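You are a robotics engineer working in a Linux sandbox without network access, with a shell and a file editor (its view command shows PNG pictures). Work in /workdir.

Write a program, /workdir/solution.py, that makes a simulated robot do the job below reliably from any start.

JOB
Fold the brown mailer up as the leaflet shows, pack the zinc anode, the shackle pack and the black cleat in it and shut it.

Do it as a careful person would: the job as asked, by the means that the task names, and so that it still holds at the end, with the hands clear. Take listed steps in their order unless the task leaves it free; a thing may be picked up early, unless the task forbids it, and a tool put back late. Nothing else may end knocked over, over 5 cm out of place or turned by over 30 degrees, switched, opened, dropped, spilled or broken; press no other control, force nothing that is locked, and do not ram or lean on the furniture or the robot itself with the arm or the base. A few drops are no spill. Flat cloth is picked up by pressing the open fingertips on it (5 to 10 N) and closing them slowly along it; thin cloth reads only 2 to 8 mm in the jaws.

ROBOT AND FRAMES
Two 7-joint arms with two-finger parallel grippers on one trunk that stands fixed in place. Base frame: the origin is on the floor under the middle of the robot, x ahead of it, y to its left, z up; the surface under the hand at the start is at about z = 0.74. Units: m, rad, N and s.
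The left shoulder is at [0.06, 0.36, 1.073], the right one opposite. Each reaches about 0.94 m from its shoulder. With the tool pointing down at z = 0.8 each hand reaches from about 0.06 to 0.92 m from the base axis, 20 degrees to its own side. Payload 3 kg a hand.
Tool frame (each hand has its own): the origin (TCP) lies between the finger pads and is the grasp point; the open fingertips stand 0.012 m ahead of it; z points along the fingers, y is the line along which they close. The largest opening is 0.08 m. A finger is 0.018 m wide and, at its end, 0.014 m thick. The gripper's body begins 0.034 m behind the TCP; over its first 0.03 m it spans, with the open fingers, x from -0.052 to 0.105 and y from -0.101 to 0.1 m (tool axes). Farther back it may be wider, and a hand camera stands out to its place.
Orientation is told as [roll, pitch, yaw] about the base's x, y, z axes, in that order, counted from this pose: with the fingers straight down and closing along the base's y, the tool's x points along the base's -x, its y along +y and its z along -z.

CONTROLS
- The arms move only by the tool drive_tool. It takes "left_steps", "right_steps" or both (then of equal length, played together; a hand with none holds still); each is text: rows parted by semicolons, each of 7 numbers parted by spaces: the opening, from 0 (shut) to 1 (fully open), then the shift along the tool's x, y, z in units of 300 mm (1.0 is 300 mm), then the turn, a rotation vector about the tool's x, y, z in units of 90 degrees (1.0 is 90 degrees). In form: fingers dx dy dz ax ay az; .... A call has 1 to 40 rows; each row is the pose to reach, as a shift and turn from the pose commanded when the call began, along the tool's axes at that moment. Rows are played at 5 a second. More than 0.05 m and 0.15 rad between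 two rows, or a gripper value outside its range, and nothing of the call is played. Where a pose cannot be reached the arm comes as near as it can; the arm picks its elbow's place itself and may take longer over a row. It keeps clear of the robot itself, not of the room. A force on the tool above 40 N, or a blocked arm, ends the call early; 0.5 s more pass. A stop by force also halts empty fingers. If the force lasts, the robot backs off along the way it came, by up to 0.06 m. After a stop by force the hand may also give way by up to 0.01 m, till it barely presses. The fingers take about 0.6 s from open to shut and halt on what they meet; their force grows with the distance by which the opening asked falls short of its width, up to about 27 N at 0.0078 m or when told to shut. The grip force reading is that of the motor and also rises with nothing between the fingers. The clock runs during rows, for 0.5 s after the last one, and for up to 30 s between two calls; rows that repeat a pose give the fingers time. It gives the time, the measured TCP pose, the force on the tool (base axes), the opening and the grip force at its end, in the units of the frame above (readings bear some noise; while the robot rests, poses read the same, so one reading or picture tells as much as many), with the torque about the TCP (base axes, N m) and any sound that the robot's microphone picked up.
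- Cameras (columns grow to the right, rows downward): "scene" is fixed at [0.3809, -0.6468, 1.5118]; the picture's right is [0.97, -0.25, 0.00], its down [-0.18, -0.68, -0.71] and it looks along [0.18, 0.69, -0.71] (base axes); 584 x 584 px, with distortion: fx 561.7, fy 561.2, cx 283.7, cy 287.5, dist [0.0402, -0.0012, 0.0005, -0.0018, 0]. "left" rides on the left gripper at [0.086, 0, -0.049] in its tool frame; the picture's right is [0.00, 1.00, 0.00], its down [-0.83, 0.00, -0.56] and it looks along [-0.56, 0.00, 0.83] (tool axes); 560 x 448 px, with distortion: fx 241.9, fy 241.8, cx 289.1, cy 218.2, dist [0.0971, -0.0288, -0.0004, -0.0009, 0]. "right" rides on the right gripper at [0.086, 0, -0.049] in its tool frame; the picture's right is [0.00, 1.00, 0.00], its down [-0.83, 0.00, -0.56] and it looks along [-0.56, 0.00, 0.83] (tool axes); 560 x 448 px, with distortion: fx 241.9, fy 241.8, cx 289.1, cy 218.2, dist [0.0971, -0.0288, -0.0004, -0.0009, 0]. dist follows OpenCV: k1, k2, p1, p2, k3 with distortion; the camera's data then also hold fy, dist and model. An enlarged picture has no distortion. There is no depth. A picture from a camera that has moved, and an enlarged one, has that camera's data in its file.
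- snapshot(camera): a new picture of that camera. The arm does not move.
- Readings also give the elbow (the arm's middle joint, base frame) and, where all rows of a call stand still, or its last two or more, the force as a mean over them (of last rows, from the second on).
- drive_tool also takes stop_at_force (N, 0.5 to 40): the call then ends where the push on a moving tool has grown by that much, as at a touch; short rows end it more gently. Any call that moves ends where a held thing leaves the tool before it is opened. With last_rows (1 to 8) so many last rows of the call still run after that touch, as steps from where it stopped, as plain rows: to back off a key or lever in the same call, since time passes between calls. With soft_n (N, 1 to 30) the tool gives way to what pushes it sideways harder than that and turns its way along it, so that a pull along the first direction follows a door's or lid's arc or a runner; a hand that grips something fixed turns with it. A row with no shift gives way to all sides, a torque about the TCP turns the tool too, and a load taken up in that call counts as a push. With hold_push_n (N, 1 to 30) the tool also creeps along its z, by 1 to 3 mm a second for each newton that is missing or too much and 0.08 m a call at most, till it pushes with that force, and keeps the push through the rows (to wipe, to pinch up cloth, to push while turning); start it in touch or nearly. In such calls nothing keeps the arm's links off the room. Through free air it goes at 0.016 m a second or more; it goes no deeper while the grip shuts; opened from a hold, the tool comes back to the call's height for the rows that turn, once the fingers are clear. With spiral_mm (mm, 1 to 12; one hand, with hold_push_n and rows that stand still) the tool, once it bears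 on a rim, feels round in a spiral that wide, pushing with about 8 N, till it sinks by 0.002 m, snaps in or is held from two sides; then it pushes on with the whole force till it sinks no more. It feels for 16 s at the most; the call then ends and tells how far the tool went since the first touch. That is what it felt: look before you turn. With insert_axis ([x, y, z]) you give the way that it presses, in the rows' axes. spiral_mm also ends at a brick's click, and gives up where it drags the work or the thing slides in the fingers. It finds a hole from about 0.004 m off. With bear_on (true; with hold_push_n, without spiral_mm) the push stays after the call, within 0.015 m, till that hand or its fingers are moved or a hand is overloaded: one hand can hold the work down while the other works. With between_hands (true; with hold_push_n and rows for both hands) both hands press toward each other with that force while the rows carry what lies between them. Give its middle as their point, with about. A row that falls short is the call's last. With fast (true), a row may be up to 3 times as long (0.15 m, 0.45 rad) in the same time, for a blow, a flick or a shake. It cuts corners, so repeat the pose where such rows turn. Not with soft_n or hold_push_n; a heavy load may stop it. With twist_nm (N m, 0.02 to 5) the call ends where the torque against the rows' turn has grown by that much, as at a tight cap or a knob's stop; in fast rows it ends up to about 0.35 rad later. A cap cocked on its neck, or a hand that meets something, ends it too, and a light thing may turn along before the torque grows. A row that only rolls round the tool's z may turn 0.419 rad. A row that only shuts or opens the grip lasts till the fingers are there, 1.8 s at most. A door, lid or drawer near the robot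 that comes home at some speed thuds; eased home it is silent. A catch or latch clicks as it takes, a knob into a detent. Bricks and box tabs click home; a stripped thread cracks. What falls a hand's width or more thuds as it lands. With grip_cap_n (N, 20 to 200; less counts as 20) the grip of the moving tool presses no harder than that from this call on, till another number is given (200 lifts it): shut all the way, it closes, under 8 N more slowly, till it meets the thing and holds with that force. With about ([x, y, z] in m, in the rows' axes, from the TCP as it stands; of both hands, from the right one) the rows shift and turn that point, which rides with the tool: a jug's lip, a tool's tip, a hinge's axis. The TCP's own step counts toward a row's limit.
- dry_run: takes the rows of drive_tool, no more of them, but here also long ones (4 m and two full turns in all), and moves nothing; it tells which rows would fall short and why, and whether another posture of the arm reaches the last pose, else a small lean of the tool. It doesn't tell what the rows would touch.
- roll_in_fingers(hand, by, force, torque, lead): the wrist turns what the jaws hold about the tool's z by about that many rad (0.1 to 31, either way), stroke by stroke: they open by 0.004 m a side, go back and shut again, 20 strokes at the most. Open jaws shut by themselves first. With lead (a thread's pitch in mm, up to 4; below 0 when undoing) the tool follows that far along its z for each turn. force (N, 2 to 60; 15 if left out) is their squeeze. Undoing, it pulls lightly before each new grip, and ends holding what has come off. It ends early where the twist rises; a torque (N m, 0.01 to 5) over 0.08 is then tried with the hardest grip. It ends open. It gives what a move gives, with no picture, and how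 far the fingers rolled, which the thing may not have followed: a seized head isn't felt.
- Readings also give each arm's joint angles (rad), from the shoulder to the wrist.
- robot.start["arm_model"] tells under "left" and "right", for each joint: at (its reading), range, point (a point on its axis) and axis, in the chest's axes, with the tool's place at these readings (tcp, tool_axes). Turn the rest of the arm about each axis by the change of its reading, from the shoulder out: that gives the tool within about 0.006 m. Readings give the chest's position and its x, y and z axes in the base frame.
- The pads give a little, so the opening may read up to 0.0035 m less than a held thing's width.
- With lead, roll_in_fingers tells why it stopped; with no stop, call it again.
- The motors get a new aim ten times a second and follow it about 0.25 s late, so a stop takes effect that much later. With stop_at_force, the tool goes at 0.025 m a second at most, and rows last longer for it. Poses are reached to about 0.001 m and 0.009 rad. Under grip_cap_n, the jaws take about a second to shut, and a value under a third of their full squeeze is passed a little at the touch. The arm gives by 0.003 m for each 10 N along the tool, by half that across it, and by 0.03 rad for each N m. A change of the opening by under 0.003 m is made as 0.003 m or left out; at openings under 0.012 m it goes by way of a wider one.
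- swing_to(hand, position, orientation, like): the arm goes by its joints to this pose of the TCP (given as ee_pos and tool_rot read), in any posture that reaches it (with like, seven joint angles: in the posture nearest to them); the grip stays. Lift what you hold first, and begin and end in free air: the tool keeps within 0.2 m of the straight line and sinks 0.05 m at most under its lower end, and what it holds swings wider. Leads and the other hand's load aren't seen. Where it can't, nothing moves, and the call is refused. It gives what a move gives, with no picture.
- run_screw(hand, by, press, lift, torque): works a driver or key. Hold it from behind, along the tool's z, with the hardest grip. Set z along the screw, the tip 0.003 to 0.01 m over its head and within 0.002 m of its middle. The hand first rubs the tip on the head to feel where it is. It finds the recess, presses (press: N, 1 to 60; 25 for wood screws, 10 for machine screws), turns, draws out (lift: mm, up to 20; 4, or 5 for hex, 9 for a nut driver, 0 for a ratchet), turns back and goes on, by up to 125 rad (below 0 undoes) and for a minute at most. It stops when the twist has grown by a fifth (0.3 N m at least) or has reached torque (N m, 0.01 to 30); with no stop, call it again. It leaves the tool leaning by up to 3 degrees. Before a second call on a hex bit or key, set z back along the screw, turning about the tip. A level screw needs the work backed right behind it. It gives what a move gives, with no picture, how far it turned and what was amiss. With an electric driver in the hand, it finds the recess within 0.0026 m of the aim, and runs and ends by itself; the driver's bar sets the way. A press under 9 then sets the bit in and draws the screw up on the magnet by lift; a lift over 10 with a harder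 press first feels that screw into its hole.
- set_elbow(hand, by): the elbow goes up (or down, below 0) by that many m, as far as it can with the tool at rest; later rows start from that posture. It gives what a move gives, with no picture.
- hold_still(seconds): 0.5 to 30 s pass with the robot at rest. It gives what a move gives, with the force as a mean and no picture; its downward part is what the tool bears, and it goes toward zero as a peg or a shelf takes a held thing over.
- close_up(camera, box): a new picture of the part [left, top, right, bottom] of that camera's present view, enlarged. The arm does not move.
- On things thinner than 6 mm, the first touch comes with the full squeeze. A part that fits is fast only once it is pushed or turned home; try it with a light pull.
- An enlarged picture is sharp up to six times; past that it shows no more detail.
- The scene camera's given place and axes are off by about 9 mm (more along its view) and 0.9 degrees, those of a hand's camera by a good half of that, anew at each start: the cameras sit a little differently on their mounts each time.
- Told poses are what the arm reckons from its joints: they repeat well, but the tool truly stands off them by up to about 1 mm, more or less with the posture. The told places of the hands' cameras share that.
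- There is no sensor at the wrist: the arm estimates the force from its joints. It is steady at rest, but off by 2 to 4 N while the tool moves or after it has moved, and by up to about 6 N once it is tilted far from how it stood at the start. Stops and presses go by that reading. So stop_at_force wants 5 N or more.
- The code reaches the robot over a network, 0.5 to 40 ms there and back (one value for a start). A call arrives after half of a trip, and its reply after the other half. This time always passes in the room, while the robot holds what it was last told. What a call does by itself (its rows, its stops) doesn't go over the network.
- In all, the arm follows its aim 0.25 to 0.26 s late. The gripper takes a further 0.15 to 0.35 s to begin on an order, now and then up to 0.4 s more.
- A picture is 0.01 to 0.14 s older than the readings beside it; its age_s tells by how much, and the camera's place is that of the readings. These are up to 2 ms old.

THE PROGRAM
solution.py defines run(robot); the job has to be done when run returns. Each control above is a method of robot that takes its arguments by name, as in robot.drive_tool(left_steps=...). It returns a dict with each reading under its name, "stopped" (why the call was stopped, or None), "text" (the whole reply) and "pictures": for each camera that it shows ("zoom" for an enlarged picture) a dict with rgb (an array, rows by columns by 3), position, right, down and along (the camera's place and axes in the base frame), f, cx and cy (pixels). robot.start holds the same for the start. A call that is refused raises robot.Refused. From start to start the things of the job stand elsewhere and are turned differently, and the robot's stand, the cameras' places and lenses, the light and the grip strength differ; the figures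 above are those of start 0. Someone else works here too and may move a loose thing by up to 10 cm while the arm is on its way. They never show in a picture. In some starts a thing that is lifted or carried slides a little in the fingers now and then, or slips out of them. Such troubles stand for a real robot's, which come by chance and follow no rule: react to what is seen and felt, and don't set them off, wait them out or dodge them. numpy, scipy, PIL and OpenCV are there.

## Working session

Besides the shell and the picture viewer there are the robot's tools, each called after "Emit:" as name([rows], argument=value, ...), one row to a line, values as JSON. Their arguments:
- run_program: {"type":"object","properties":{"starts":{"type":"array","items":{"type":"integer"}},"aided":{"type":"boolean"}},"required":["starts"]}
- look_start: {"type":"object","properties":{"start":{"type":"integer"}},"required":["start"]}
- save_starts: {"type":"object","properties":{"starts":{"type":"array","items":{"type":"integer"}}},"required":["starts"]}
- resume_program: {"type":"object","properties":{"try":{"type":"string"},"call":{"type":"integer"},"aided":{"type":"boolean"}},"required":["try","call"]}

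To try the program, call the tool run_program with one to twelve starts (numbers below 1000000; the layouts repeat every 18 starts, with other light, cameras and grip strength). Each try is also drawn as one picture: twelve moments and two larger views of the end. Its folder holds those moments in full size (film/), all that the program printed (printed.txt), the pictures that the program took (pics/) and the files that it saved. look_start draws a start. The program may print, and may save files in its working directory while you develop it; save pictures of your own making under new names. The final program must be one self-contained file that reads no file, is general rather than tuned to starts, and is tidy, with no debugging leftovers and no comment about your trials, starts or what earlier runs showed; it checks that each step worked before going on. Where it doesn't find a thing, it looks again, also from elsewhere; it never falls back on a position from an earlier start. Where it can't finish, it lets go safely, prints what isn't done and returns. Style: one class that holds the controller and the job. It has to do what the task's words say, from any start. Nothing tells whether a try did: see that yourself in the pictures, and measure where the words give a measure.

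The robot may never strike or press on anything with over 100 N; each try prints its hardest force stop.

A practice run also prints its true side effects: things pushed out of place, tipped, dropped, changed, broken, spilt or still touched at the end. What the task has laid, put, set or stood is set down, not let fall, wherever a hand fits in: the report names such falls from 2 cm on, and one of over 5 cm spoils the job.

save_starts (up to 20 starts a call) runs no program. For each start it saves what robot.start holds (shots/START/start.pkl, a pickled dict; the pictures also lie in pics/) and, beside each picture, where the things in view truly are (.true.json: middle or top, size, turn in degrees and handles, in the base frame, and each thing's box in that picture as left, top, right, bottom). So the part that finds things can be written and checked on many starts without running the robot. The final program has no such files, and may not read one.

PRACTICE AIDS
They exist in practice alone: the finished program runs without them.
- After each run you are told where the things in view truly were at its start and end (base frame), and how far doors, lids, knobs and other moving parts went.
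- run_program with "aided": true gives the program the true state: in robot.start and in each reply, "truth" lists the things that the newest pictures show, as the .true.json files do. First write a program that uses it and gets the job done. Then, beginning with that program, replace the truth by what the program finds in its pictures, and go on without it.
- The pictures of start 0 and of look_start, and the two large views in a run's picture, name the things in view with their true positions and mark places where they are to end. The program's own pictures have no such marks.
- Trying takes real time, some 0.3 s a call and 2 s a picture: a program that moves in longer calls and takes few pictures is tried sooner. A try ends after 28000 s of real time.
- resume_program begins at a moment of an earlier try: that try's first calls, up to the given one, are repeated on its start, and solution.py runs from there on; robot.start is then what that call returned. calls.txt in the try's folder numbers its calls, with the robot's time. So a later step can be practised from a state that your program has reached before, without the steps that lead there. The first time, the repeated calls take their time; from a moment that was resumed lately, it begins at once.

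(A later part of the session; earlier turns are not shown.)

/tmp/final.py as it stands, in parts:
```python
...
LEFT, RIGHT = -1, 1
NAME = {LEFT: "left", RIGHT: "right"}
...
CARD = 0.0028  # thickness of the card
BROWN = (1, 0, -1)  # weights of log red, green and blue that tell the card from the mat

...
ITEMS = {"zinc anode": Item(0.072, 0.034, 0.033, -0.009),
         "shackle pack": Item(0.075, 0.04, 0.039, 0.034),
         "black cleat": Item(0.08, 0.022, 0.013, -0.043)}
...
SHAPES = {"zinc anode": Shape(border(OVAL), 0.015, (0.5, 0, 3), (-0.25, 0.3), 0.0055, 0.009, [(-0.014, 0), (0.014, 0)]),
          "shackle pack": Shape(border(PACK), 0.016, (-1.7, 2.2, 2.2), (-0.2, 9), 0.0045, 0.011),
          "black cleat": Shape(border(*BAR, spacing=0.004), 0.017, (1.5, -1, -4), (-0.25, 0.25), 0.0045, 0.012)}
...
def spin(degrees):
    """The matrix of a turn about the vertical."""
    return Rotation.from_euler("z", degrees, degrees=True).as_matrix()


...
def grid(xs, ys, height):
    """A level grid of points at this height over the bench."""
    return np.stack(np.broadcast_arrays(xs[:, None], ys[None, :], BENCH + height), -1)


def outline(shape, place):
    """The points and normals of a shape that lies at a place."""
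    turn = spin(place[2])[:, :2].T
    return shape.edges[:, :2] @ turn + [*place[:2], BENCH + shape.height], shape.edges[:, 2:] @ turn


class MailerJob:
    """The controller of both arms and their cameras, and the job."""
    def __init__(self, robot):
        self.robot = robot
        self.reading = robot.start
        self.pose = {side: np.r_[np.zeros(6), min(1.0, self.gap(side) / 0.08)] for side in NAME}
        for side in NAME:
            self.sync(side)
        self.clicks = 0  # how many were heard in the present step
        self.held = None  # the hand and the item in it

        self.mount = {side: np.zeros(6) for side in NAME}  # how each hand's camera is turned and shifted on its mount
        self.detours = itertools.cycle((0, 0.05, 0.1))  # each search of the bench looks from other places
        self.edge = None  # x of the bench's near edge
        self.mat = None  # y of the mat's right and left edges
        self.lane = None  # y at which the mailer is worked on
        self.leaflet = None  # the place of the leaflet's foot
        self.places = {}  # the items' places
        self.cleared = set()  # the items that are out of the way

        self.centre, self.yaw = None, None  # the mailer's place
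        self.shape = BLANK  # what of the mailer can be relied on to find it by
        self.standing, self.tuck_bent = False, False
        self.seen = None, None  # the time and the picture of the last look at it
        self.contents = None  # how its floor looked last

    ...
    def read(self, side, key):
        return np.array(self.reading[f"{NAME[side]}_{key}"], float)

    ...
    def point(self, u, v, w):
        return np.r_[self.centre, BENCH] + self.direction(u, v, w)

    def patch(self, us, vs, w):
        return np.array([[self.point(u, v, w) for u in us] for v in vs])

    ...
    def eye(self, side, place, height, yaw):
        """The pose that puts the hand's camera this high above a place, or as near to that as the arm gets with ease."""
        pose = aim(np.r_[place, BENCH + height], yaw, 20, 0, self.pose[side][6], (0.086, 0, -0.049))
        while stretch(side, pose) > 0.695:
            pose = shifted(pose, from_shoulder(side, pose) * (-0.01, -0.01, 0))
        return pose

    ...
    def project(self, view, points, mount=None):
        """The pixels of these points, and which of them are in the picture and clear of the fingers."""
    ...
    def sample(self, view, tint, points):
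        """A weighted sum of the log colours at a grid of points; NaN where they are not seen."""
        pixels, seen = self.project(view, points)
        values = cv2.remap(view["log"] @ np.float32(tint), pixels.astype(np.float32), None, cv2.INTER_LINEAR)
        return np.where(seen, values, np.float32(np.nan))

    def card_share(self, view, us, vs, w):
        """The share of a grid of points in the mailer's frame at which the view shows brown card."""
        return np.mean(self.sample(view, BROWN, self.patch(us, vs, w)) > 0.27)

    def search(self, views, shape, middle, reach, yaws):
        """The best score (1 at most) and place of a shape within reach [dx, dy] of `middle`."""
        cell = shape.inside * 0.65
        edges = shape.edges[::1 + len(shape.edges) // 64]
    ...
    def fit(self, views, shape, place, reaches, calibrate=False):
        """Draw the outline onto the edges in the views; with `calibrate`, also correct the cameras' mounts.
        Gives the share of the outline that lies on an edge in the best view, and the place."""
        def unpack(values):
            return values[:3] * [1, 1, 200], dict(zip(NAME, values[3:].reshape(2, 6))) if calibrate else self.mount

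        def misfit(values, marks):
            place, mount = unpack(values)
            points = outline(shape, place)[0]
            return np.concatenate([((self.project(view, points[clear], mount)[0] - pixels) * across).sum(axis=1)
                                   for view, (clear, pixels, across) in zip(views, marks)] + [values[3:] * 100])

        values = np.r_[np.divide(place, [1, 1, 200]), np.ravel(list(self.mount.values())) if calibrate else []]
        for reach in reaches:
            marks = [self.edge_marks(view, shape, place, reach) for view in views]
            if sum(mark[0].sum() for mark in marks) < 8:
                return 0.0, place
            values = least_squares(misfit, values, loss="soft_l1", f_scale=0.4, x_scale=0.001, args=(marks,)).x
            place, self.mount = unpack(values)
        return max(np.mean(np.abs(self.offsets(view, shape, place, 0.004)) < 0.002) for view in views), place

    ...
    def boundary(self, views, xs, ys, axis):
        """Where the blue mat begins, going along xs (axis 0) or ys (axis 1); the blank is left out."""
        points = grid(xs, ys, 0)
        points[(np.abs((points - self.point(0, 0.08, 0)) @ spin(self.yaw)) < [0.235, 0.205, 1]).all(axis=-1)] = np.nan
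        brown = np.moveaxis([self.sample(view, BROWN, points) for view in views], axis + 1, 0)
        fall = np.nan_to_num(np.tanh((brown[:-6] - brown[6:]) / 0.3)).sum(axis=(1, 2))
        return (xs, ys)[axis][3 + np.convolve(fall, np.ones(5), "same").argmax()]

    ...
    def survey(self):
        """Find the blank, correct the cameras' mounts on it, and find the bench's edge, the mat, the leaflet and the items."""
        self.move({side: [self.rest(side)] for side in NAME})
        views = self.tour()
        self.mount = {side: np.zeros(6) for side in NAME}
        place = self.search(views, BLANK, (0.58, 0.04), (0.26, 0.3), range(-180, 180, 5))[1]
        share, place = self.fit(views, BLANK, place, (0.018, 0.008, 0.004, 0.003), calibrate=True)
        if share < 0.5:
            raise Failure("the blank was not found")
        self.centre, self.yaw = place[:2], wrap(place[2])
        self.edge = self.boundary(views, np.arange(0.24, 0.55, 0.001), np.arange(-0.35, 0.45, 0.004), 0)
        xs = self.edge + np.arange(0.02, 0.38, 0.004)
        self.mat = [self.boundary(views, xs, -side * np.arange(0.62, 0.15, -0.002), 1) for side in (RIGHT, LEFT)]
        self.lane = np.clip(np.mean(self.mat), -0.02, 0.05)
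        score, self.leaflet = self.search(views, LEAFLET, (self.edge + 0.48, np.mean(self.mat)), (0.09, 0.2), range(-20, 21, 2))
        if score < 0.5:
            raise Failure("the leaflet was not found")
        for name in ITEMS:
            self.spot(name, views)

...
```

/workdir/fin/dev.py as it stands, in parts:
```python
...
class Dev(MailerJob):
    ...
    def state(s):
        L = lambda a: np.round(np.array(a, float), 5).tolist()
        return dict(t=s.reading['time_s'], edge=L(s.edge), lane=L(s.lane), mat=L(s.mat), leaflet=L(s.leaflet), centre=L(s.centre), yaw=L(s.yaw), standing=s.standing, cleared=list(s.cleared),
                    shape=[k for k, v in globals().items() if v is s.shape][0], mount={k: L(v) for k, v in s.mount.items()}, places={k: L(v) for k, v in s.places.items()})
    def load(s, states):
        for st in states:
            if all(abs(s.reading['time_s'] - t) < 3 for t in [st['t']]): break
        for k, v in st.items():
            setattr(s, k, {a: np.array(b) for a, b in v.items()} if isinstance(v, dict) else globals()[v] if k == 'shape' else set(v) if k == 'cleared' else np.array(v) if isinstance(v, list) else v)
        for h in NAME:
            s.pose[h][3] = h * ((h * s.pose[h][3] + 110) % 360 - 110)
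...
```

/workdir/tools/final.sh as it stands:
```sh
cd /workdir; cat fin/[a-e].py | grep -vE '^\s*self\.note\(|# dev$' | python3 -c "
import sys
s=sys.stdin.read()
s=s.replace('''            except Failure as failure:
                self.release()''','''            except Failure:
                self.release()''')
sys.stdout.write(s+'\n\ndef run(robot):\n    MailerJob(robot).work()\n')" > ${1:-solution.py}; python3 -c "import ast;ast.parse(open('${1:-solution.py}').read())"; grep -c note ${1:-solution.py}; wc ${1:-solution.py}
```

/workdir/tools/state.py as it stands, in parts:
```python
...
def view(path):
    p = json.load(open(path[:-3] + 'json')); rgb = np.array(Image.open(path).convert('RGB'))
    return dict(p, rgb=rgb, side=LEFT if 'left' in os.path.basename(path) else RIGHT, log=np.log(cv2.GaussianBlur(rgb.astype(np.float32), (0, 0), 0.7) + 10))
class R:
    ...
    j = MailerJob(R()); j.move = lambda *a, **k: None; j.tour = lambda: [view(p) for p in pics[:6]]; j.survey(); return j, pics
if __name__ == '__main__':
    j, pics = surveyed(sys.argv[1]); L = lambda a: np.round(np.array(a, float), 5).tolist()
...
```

```bash
cd /workdir; bash tools/final.sh /tmp/final.py; cat > /tmp/cs.py <<'E'
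import pickle
exec(open('/workdir/tools/state.py').read().split("if __name__")[0])
S=pickle.load(open('/tmp/surveys.pkl','rb'))
rows=[]
for run,(c,yaw,mount,edge,mat,pics,true) in sorted(S.items()):
    j=MailerJob(R()); j.centre,j.yaw,j.mount,j.edge,j.mat=c,yaw,mount,edge,mat
    views=[view(p) for p in pics]
    for side in (RIGHT,LEFT):
        vs=[v for v in views if v['side']==side]
        P=j.patch(np.linspace(-.07,.07,15),np.linspace(-.1,.25,30),0.002)
        card=np.array([np.nanmedian([j.sample(v,t,P) for v in vs]) for t in np.eye(3)])
        cb=np.nanmedian([j.sample(v,(-1,0,1),P) for v in vs]); cg=np.nanmedian([j.sample(v,(-1,1,0),P) for v in vs])
        per=[np.nanmedian(j.sample(v,(-1,0,1),P)) for v in vs]
        # mat
        G=grid(edge+np.arange(.02,.38,.005),np.arange(mat[0]+.02,mat[1]-.02,.005),0)
        G[(np.abs((G - j.point(0, 0.08, 0)) @ spin(j.yaw)) < [0.235, 0.205, 1]).all(axis=-1)] = np.nan
        mb=np.nanmedian([j.sample(v,(-1,0,1),G) for v in vs])
        out={}
        if true:
            for n in ITEMS:
                sh=SHAPES[n]; pts,nor=outline(sh,np.array(true[n]))
                I=(pts-sh.inside*nor)[None]
                vals=[np.nanmedian(j.sample(v,(-1,0,1),I)) for v in vs]
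                out[n]=np.nanmedian(vals)
        print(run,NAME[side],'card',card.round(2),'b-r %.2f g-r %.2f'%(cb,cg),np.round(per,2),'mat %.2f'%mb,{k[:5]:round(float(x),2) for k,x in out.items()})
        if out: rows.append([cb,mb]+[out[n] for n in ITEMS])
rows=np.array(rows); np.save('/tmp/rows.npy',rows)
print(np.nanmean(rows,0),np.nanstd(rows,0)); print(np.nanmin(rows,0),np.nanmax(rows,0))
d=rows-rows[:,:1]; print(np.nanmean(d,0),np.nanstd(d,0)); print(np.nanmin(d,0),np.nanmax(d,0))
d=rows-rows[:,1:2]; print(np.nanmean(d,0),np.nanstd(d,0)); print(np.nanmin(d,0),np.nanmax(d,0))
E
python3 -W ignore /tmp/cs.py | cut -c1-150
```

```text
0
 1185  7380 61369 /tmp/final.py
054_start37 right card [5.32 5.16 4.89] b-r -0.42 g-r -0.16 [-0.41 -0.49 -0.42] mat 0.34 {'zinc ': 0.06, 'shack': 0.71, 'black': -0.01}
054_start37 left card [5.25 5.04 4.74] b-r -0.50 g-r -0.21 [-0.48 -0.55 -0.5 ] mat 0.27 {'zinc ': -0.02, 'shack': 0.99, 'black': -0.09}
054_start38 right card [5.36 5.2  4.87] b-r -0.49 g-r -0.16 [-0.5  -0.49 -0.49] mat 0.27 {'zinc ': nan, 'shack': 0.38, 'black': -0.02}
054_start38 left card [5.42 5.22 4.86] b-r -0.56 g-r -0.20 [-0.55 -0.58 -0.55] mat 0.21 {'zinc ': -0.08, 'shack': nan, 'black': -0.12}
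054_start39 right card [5.23 5.06 4.77] b-r -0.46 g-r -0.17 [-0.47 -0.45 -0.47] mat 0.33 {'zinc ': 0.02, 'shack': 0.62, 'black': 0.01}
054_start39 left card [5.21 5.06 4.81] b-r -0.40 g-r -0.14 [-0.39 -0.41 -0.4 ] mat 0.40 {'zinc ': 0.08, 'shack': nan, 'black': 0.05}
054_start50 right card [5.26 5.07 4.77] b-r -0.48 g-r -0.19 [-0.49 -0.49 -0.48] mat 0.30 {'zinc ': 0.01, 'shack': 0.41, 'black': nan}
054_start50 left card [5.1  4.99 4.74] b-r -0.35 g-r -0.11 [-0.34 -0.36 -0.35] mat 0.44 {'zinc ': 0.13, 'shack': 0.81, 'black': 0.1}
055_start40 right card [5.29 5.13 4.85] b-r -0.45 g-r -0.17 [-0.44 -0.45 -0.45] mat 0.35 {'zinc ': 0.05, 'shack': 0.5, 'black': nan}
055_start40 left card [5.18 5.   4.7 ] b-r -0.48 g-r -0.19 [-0.47 -0.5  -0.49] mat 0.33 {'zinc ': 0.02, 'shack': nan, 'black': -0.02}
055_start42 right card [5.32 5.14 4.84] b-r -0.48 g-r -0.17 [-0.48 -0.46 -0.49] mat 0.27 {'zinc ': nan, 'shack': 0.68, 'black': nan}
055_start42 left card [5.43 5.23 4.93] b-r -0.50 g-r -0.20 [-0.5  -0.54 -0.49] mat 0.22 {'zinc ': -0.04, 'shack': nan, 'black': -0.08}
055_start43 right card [5.24 5.07 4.81] b-r -0.43 g-r -0.17 [-0.44 -0.42 -0.43] mat 0.35 {'zinc ': 0.04, 'shack': 0.29, 'black': nan}
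055_start43 left card [5.23 5.08 4.8 ] b-r -0.42 g-r -0.14 [-0.41 -0.43 -0.41] mat 0.37 {'zinc ': 0.05, 'shack': 0.94, 'black': 0.05}
055_start45 right card [5.15 4.97 4.71] b-r -0.44 g-r -0.19 [-0.45 -0.44 -0.44] mat 0.37 {'zinc ': nan, 'shack': 0.34, 'black': 0.05}
055_start45 left card [5.17 4.99 4.71] b-r -0.46 g-r -0.18 [-0.45 -0.47 -0.45] mat 0.37 {'zinc ': 0.03, 'shack': 0.59, 'black': 0.04}
055_start46 right card [5.19 5.03 4.76] b-r -0.43 g-r -0.16 [-0.42 -0.46 -0.43] mat 0.35 {'zinc ': 0.06, 'shack': 0.63, 'black': 0.07}
055_start46 left card [5.23 5.06 4.8 ] b-r -0.43 g-r -0.17 [-0.41 -0.44 -0.42] mat 0.39 {'zinc ': 0.08, 'shack': nan, 'black': 0.08}
055_start47 right card [5.1  4.94 4.72] b-r -0.38 g-r -0.16 [-0.38 -0.37 -0.39] mat 0.41 {'zinc ': 0.1, 'shack': 0.62, 'black': 0.17}
055_start47 left card [5.16 5.01 4.78] b-r -0.38 g-r -0.15 [-0.37 -0.4  -0.38] mat 0.41 {'zinc ': 0.11, 'shack': nan, 'black': 0.14}
055_start48 right card [4.9  4.75 4.43] b-r -0.46 g-r -0.15 [-0.45 -0.47 -0.46] mat 0.37 {'zinc ': 0.08, 'shack': 0.88, 'black': 0.27}
055_start48 left card [5.   4.81 4.47] b-r -0.53 g-r -0.19 [-0.52 -0.54 -0.53] mat 0.29 {'zinc ': 0.01, 'shack': 1.01, 'black': 0.02}
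055_start49 right card [5.39 5.22 5.  ] b-r -0.38 g-r -0.16 [-0.38 -0.37 -0.4 ] mat 0.39 {'zinc ': nan, 'shack': 0.25, 'black': nan}
055_start49 left card [5.3  5.15 4.95] b-r -0.35 g-r -0.15 [-0.34 -0.37 -0.35] mat 0.42 {'zinc ': 0.09, 'shack': 0.98, 'black': 0.08}
056_start45 right card [5.15 4.97 4.71] b-r -0.44 g-r -0.19 [-0.45 -0.44 -0.44] mat 0.37 {'zinc ': nan, 'shack': 0.47, 'black': 0.03}
056_start45 left card [5.17 4.99 4.72] b-r -0.46 g-r -0.18 [-0.45 -0.47 -0.45] mat 0.37 {'zinc ': 0.03, 'shack': 0.56, 'black': 0.04}
056_start51 right card [5.19 4.98 4.69] b-r -0.50 g-r -0.20 [-0.48 -0.5  -0.5 ] mat 0.29 {'zinc ': -0.02, 'shack': 0.8, 'black': -0.06}
056_start51 left card [5.23 5.05 4.73] b-r -0.50 g-r -0.19 [-0.49 -0.52 -0.5 ] mat 0.30 {'zinc ': -0.01, 'shack': nan, 'black': -0.05}
056_start52 right card [5.16 5.04 4.81] b-r -0.35 g-r -0.11 [-0.35 -0.35 -0.36] mat 0.45 {'zinc ': 0.13, 'shack': 0.66, 'black': 0.13}
056_start52 left card [5.21 5.11 4.87] b-r -0.34 g-r -0.10 [-0.34 -0.35 -0.35] mat 0.46 {'zinc ': 0.13, 'shack': nan, 'black': 0.14}
056_start53 right card [5.21 5.09 4.86] b-r -0.35 g-r -0.12 [-0.36 -0.34 -0.39] mat 0.40 {'zinc ': 0.1, 'shack': 0.67, 'black': 0.2}
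056_start53 left card [5.34 5.19 4.92] b-r -0.42 g-r -0.15 [-0.4  -0.43 -0.41] mat 0.35 {'zinc ': 0.04, 'shack': nan, 'black': 0.0}
057_start54 right card [5.2  5.06 4.79] b-r -0.41 g-r -0.14 [-0.42 -0.4  -0.41] mat 0.39 {}
057_start54 left card [5.28 5.13 4.87] b-r -0.41 g-r -0.15 [-0.4  -0.42 -0.4 ] mat 0.39 {}
057_start55 right card [5.12 4.98 4.69] b-r -0.42 g-r -0.14 [-0.41 -0.45 -0.42] mat 0.38 {'zinc ': 0.07, 'shack': 0.75, 'black': 0.04}
057_start55 left card [5.24 5.07 4.77] b-r -0.46 g-r -0.17 [-0.45 -0.49 -0.46] mat 0.33 {'zinc ': 0.02, 'shack': 0.85, 'black': -0.01}
057_start56 right card [5.28 5.08 4.77] b-r -0.51 g-r -0.20 [-0.51 -0.5  -0.51] mat 0.30 {'zinc ': nan, 'shack': 0.24, 'black': 0.0}
057_start56 left card [5.09 4.91 4.62] b-r -0.47 g-r -0.18 [-0.46 -0.49 -0.47] mat 0.33 {'zinc ': 0.03, 'shack': 1.04, 'black': -0.01}
057_start57 right card [5.18 4.99 4.68] b-r -0.49 g-r -0.18 [-0.49 -0.49 -0.5 ] mat 0.31 {'zinc ': 0.03, 'shack': 0.61, 'black': 0.02}
057_start57 left card [5.21 5.02 4.73] b-r -0.48 g-r -0.19 [-0.48 -0.49 -0.48] mat 0.33 {'zinc ': 0.03, 'shack': nan, 'black': 0.0}
057_start58 right card [5.24 5.04 4.72] b-r -0.52 g-r -0.20 [-0.53 -0.52 -0.53] mat 0.27 {'zinc ': 0.02, 'shack': 0.33, 'black': nan}
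057_start58 left card [5.1  4.91 4.58] b-r -0.53 g-r -0.19 [-0.52 -0.54 -0.52] mat 0.27 {'zinc ': -0.02, 'shack': nan, 'black': -0.06}
057_start61 right card [5.3  5.13 4.87] b-r -0.43 g-r -0.16 [-0.43 -0.42 -0.42] mat 0.35 {'zinc ': 0.04, 'shack': 0.36, 'black': nan}
057_start61 left card [5.23 5.08 4.81] b-r -0.43 g-r -0.16 [-0.42 -0.44 -0.42] mat 0.36 {'zinc ': 0.04, 'shack': 0.9, 'black': 0.04}
057_start63 right card [5.07 4.86 4.56] b-r -0.51 g-r -0.22 [-0.51 -0.51 -0.52] mat 0.32 {'zinc ': nan, 'shack': 0.35, 'black': -0.01}
057_start63 left card [5.04 4.84 4.55] b-r -0.49 g-r -0.20 [-0.48 -0.51 -0.49] mat 0.36 {'zinc ': -0.01, 'shack': 0.54, 'black': 0.06}
057_start65 right card [5.33 5.13 4.77] b-r -0.56 g-r -0.20 [-0.57 -0.54 -0.58] mat 0.22 {'zinc ': -0.04, 'shack': 0.36, 'black': 0.07}
057_start65 left card [5.32 5.14 4.81] b-r -0.51 g-r -0.17 [-0.5  -0.53 -0.5 ] mat 0.25 {'zinc ': -0.02, 'shack': nan, 'black': -0.0}
064_start59 right card [5.24 5.04 4.72] b-r -0.52 g-r -0.20 [-0.53 -0.52 -0.53] mat 0.27 {'zinc ': -0.04, 'shack': 0.46, 'black': -0.04}
064_start59 left card [5.29 5.1  4.76] b-r -0.54 g-r -0.20 [-0.53 -0.55 -0.53] mat 0.27 {'zinc ': -0.05, 'shack': 0.55, 'black': -0.08}
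064_start60 right card [5.25 5.1  4.86] b-r -0.39 g-r -0.15 [-0.4  -0.37 -0.4 ] mat 0.40 {'zinc ': nan, 'shack': 0.59, 'black': nan}
064_start60 left card [5.16 5.12 4.97] b-r -0.20 g-r -0.03 [-0.19 -0.22 -0.19] mat 0.57 {'zinc ': 0.25, 'shack': nan, 'black': 0.31}
064_start62 right card [5.38 5.15 4.83] b-r -0.55 g-r -0.23 [-0.57 -0.52 -0.58] mat 0.17 {'zinc ': -0.09, 'shack': 0.42, 'black': -0.13}
064_start62 left card [5.44 5.23 4.93] b-r -0.51 g-r -0.20 [-0.5  -0.54 -0.5 ] mat 0.22 {'zinc ': -0.06, 'shack': nan, 'black': -0.1}
064_start64 right card [5.33 5.16 4.87] b-r -0.46 g-r -0.16 [-0.47 -0.46 -0.46] mat 0.30 {'zinc ': nan, 'shack': 0.57, 'black': 0.0}
064_start64 left card [5.26 5.1  4.8 ] b-r -0.46 g-r -0.16 [-0.46 -0.47 -0.46] mat 0.32 {'zinc ': 0.02, 'shack': nan, 'black': -0.0}
064_start66 right card [5.32 5.12 4.8 ] b-r -0.53 g-r -0.20 [-0.53 -0.52 -0.53] mat 0.23 {'zinc ': -0.04, 'shack': 0.58, 'black': 0.05}
064_start66 left card [5.33 5.16 4.88] b-r -0.45 g-r -0.16 [-0.44 -0.48 -0.45] mat 0.31 {'zinc ': 0.02, 'shack': 0.76, 'black': -0.01}
064_start67 right card [5.27 5.08 4.73] b-r -0.53 g-r -0.19 [-0.55 -0.51 -0.55] mat 0.28 {'zinc ': nan, 'shack': 0.57, 'black': nan}
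064_start67 left card [5.19 5.05 4.75] b-r -0.44 g-r -0.14 [-0.41 -0.46 -0.43] mat 0.35 {'zinc ': 0.04, 'shack': 0.89, 'black': 0.01}
064_start68 right card [5.35 5.1  4.73] b-r -0.62 g-r -0.24 [-0.62 -0.63 -0.62] mat 0.16 {'zinc ': -0.07, 'shack': 0.29, 'black': nan}
064_start68 left card [5.25 5.03 4.67] b-r -0.58 g-r -0.21 [-0.56 -0.59 -0.57] mat 0.24 {'zinc ': -0.06, 'shack': 0.8, 'black': -0.12}
064_start69 right card [5.18 4.97 4.63] b-r -0.55 g-r -0.21 [-0.54 -0.54 -0.55] mat 0.27 {'zinc ': -0.02, 'shack': 0.78, 'black': -0.01}
064_start69 left card [5.06 4.84 4.5 ] b-r -0.57 g-r -0.21 [-0.56 -0.58 -0.56] mat 0.26 {'zinc ': -0.04, 'shack': 0.65, 'black': -0.07}
064_start70 right card [5.2  5.04 4.79] b-r -0.41 g-r -0.17 [-0.42 -0.4  -0.45] mat 0.40 {'zinc ': 0.07, 'shack': 0.65, 'black': 0.05}
064_start70 left card [5.37 5.2  4.97] b-r -0.40 g-r -0.16 [-0.4  -0.42 -0.4 ] mat 0.38 {'zinc ': 0.06, 'shack': nan, 'black': 0.03}
064_start71 right card [5.22 5.03 4.71] b-r -0.51 g-r -0.20 [-0.51 -0.52 -0.54] mat 0.26 {'zinc ': -0.04, 'shack': 0.58, 'black': -0.02}
064_start71 left card [5.17 5.02 4.71] b-r -0.47 g-r -0.15 [-0.46 -0.47 -0.49] mat 0.31 {'zinc ': 0.01, 'shack': nan, 'black': -0.05}
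064_start75 right card [5.3  5.14 4.83] b-r -0.47 g-r -0.16 [-0.47 -0.45 -0.48] mat 0.30 {'zinc ': 0.02, 'shack': 0.68, 'black': 0.03}
064_start75 left card [5.39 5.23 4.93] b-r -0.46 g-r -0.16 [-0.45 -0.48 -0.45] mat 0.32 {'zinc ': 0.02, 'shack': nan, 'black': 0.0}
064_start79 right card [5.16 4.94 4.59] b-r -0.57 g-r -0.22 [-0.57 -0.57 -0.58] mat 0.23 {'zinc ': -0.06, 'shack': 0.34, 'black': nan}
064_start79 left card [5.09 4.88 4.52] b-r -0.57 g-r -0.21 [-0.56 -0.59 -0.56] mat 0.26 {'zinc ': -0.05, 'shack': 0.71, 'black': -0.09}
[-0.46593857  0.32428345  0.02249277  0.61538035  0.01888422] [0.07001824 0.07192405 0.06227056 0.21252261 0.0864353 ]
[-0.62267995  0.16009092 -0.09396669  0.24123949 -0.13205472] [-0.1962723   0.57443464  0.24911013  1.0358672   0.31292176]
[0.         0.7902221  0.48880932 1.0881474  0.48223382] [0.         0.02550054 0.02391491 0.20733547 0.05383246]
[0.         0.7239284  0.44538242 0.6275624  0.40768868] [0.         0.8493668  0.5490937  1.5415721  0.72833025]
[-0.7902221   0.         -0.3010245   0.29496783 -0.3090848 ] [0.02550054 0.         0.0229635  0.20567362 0.05117267]
[-0.8493668   0.         -0.37106955 -0.14095917 -0.3628698 ] [-0.7239284   0.         -0.23367712  0.72571325 -0.09889409]
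```

```bash
cd /workdir; cp -r fin old/fin_v2; python3 - <<'E'
import sys
sys.path.insert(0,'tools'); from ed import *
sub('a.py',[('''BROWN = (1, 0, -1)  # weights''','''CARD_COLOUR = (5.23, 5.06, 4.77)  # its log red, green and blue in white light
BROWN = (1, 0, -1)  # weights'''),
('''        self.detours = itertools''','''        self.cast = {side: np.zeros(3) for side in NAME}  # what each of them adds to log red, green and blue
        self.detours = itertools''')])
sub('b.py',[('''        values = cv2.remap(view["log"] @ np.float32(tint), pixels.astype(np.float32), None, cv2.INTER_LINEAR)
        return np.where(seen, values, np.float32(np.nan))
''','''        values = cv2.remap(view["log"] @ np.float32(tint), pixels.astype(np.float32), None, cv2.INTER_LINEAR)
        return np.where(seen, values - np.float32(self.cast[view["side"]] @ tint), np.float32(np.nan))

    def balance(self, views):
        """Correct each camera's colours by those of the blank."""
        card = self.patch(np.linspace(-0.07, 0.07, 15), np.linspace(-0.1, 0.25, 30), 0)
        for side in NAME:
            colour = [np.nanmedian([self.sample(view, tint, card) for view in views if view["side"] == side]) for tint in np.eye(3)]
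            self.cast[side] += np.nan_to_num(np.subtract(colour, CARD_COLOUR))
'''),
('''        def misfit(values, marks):''','''        def misfit(values, marks, start):'''),
('''            return np.concatenate([((self.project(view, points[clear], mount)[0] - pixels) * across).sum(axis=1)
                                   for view, (clear, pixels, across) in zip(views, marks)] + [values[3:] * 100])
''','''            misses = [((self.project(view, points[clear], mount)[0] - pixels) * across).sum(axis=1)
                      for view, (clear, pixels, across) in zip(views, marks)]
            return np.concatenate([*misses, (values[:3] - start) * 50, values[3:] * 100])
'''),
('''args=(marks,)).x''','''args=(marks, values[:3])).x'''),
('''        self.edge = self.boundary(views, np.arange(0.24''','''        self.balance(views)
        self.edge = self.boundary(views, np.arange(0.24'''),
('''"""Find the blank, correct the cameras' mounts on it, and''','''"""Find the blank, correct the cameras on it, and'''),
])
E
bash tools/final.sh /tmp/final.py
cat > /tmp/mg.py <<'E'
import pickle,sys
exec(open('/workdir/tools/state.py').read().split("if __name__")[0])
S=pickle.load(open('/tmp/surveys.pkl','rb'))
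def maps(self, views, shape, middle, reach, yaws):
    cell = shape.inside * 0.65
    edges = shape.edges[::1 + len(shape.edges) // 64]
    pairs = [(edge[:2] - shape.inside * edge[2:], edge[:2] + shape.outside * edge[2:]) for edge in edges]
    pairs += [(np.add(hole, (0, aside)), hole) for hole in shape.holes for aside in (-0.008, 0.008)] * 4
    pad, (nx, ny) = int(np.linalg.norm(pairs, axis=2).max() / cell) + 2, (np.array(reach) / cell).astype(int)
    xs, ys = (centre + cell * np.arange(-n - pad, n + pad + 1) for centre, n in zip(middle, (nx, ny)))
    out=[]
    for view in views:
        top, blueness = (self.sample(view, tint, grid(xs, ys, shape.height)) for tint in (shape.tint, np.negative(BROWN)))
        own = np.where(np.clip(blueness, *shape.blueness) == blueness, top, np.float32(np.nan))
        best=None
        for yaw in yaws:
            score = 0
            for pair in pad + np.rint(np.array(pairs) @ spin(yaw)[:2, :2].T / cell).astype(int):
                inner, outer = (values[i:i + 2 * nx + 1, j:j + 2 * ny + 1] for values, (i, j) in zip((own, top), pair))
                score += cv2.patchNaNs(np.tanh(inner - outer), 0)
            best=score if best is None else np.maximum(best,score)
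        out.append(best/len(pairs))
    return np.array(out), xs[pad:-pad], ys[pad:-pad]
items=sorted(S.items())[int(sys.argv[1])::2]
for run,(c,yaw,mount,edge,mat,pics,true) in items:
    if not true: continue
    j=MailerJob(R()); j.centre,j.yaw,j.mount,j.edge,j.mat=c,yaw,mount,edge,mat
    views=[view(p) for p in pics]
    j.balance(views)
    s=run
    for n in ITEMS:
        middle, reach = (j.edge + 0.26, np.mean(j.mat)), (0.25, np.ptp(j.mat) / 2 + 0.1)
        m,xs,ys=maps(j,views,SHAPES[n],middle,reach,range(0,180,10))
        D=np.hypot(xs[:,None]-true[n][0],ys[None]-true[n][1])
        t=np.sort(m[:,D<0.012].max(1))[::-1]
        f=np.where(D>0.04,m.max(0),-1); i,k=np.unravel_index(f.argmax(),f.shape)
        onmat = mat[0]<ys[k]<mat[1] and xs[i]<edge+0.42
        s+=' | %s %.2f %.2f f %.2f%s'%(n[:4],t[0],t[1],f.max(),' ' if onmat else '*')
    print(s,flush=True)
E
(python3 -W ignore /tmp/mg.py 0 > /tmp/mg0.txt & python3 -W ignore /tmp/mg.py 1 > /tmp/mg1.txt; wait); sort /tmp/mg0.txt /tmp/mg1.txt
```

```text
0
 1196  7474 62107 /tmp/final.py
054_start37 | zinc 0.95 0.94 f 0.54* | shac 0.94 0.91 f 0.67* | blac 0.98 0.95 f 0.80 
054_start38 | zinc 0.97 0.78 f 0.58* | shac 0.92 0.78 f 0.62* | blac 0.90 0.51 f 0.74 
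054_start39 | zinc 0.96 0.95 f 0.56* | shac 0.94 0.00 f 0.52* | blac 0.92 0.52 f 0.68 
054_start50 | zinc 0.93 0.90 f 0.55* | shac 0.91 0.79 f 0.66* | blac 0.91 0.00 f 0.61 
055_start40 | zinc 0.97 0.96 f 0.58* | shac 0.92 0.57 f 0.61* | blac 0.95 0.11 f 0.69 
055_start42 | zinc 0.94 0.86 f 0.63* | shac 0.98 0.98 f 0.64* | blac 0.95 0.15 f 0.74 
055_start43 | zinc 0.91 0.87 f 0.60* | shac 0.92 0.73 f 0.61* | blac 0.95 0.00 f 0.62 
055_start45 | zinc 0.85 0.00 f 0.60* | shac 0.97 0.93 f 0.65* | blac 0.95 0.88 f 0.77 
055_start46 | zinc 0.95 0.22 f 0.57* | shac 0.93 0.57 f 0.64* | blac 0.97 0.94 f 0.64*
055_start47 | zinc 0.98 0.97 f 0.55* | shac 0.95 0.38 f 0.62* | blac 0.95 0.91 f 0.64 
055_start48 | zinc 0.89 0.89 f 0.59* | shac 0.97 0.95 f 0.68* | blac 0.89 0.86 f 0.60 
055_start49 | zinc 0.89 0.00 f 0.56* | shac 0.88 0.28 f 0.64* | blac 0.95 0.92 f 0.61 
056_start45 | zinc 0.85 0.00 f 0.56* | shac 0.97 0.93 f 0.66* | blac 0.96 0.88 f 0.76 
056_start51 | zinc 0.95 0.93 f 0.54* | shac 0.97 0.95 f 0.65* | blac 0.96 0.37 f 0.67 
056_start52 | zinc 0.98 0.94 f 0.52* | shac 0.96 0.71 f 0.66* | blac 0.98 0.92 f 0.56 
056_start53 | zinc 0.96 0.87 f 0.57* | shac 0.91 0.90 f 0.56* | blac 0.98 0.98 f 0.66 
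057_start55 | zinc 0.96 0.92 f 0.58* | shac 0.96 0.94 f 0.67* | blac 0.96 0.94 f 0.78 
057_start56 | zinc 0.97 0.87 f 0.59* | shac 0.95 0.74 f 0.66* | blac 0.93 0.37 f 0.64 
057_start57 | zinc 0.95 0.93 f 0.54* | shac 0.94 0.00 f 0.50  | blac 0.89 0.85 f 0.67 
057_start58 | zinc 0.97 0.95 f 0.57* | shac 0.90 0.57 f 0.60* | blac 0.91 0.14 f 0.74 
057_start61 | zinc 0.82 0.81 f 0.60* | shac 0.91 0.66 f 0.62* | blac 0.95 0.00 f 0.60 
057_start63 | zinc 0.86 0.14 f 0.61  | shac 0.98 0.95 f 0.69* | blac 0.95 0.90 f 0.77 
057_start65 | zinc 0.96 0.92 f 0.54* | shac 0.91 0.47 f 0.58* | blac 0.92 0.91 f 0.64 
064_start59 | zinc 0.97 0.96 f 0.64  | shac 0.94 0.58 f 0.60* | blac 0.95 0.95 f 0.63 
064_start60 | zinc 0.92 0.91 f 0.62* | shac 0.97 0.97 f 0.65* | blac 0.94 0.22 f 0.66 
064_start62 | zinc 0.89 0.88 f 0.58* | shac 0.89 0.00 f 0.58* | blac 0.97 0.95 f 0.73 
064_start64 | zinc 0.96 0.14 f 0.56* | shac 0.92 0.57 f 0.64* | blac 0.97 0.95 f 0.63*
064_start66 | zinc 0.96 0.87 f 0.55* | shac 0.93 0.93 f 0.65* | blac 0.97 0.97 f 0.65 
064_start67 | zinc 0.85 0.00 f 0.62  | shac 0.95 0.25 f 0.69* | blac 0.95 0.94 f 0.62 
064_start68 | zinc 0.96 0.95 f 0.59  | shac 0.93 0.73 f 0.67* | blac 0.91 0.00 f 0.59 
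064_start69 | zinc 0.97 0.96 f 0.58* | shac 0.97 0.96 f 0.65* | blac 0.90 0.41 f 0.60 
064_start70 | zinc 0.97 0.92 f 0.54* | shac 0.94 0.66 f 0.67* | blac 0.98 0.97 f 0.61 
064_start71 | zinc 0.96 0.93 f 0.58* | shac 0.93 0.93 f 0.58* | blac 0.98 0.98 f 0.62 
064_start75 | zinc 0.91 0.91 f 0.55* | shac 0.95 0.00 f 0.49  | blac 0.91 0.40 f 0.69 
064_start79 | zinc 0.88 0.83 f 0.65* | shac 0.95 0.74 f 0.63* | blac 0.98 0.00 f 0.60 
```

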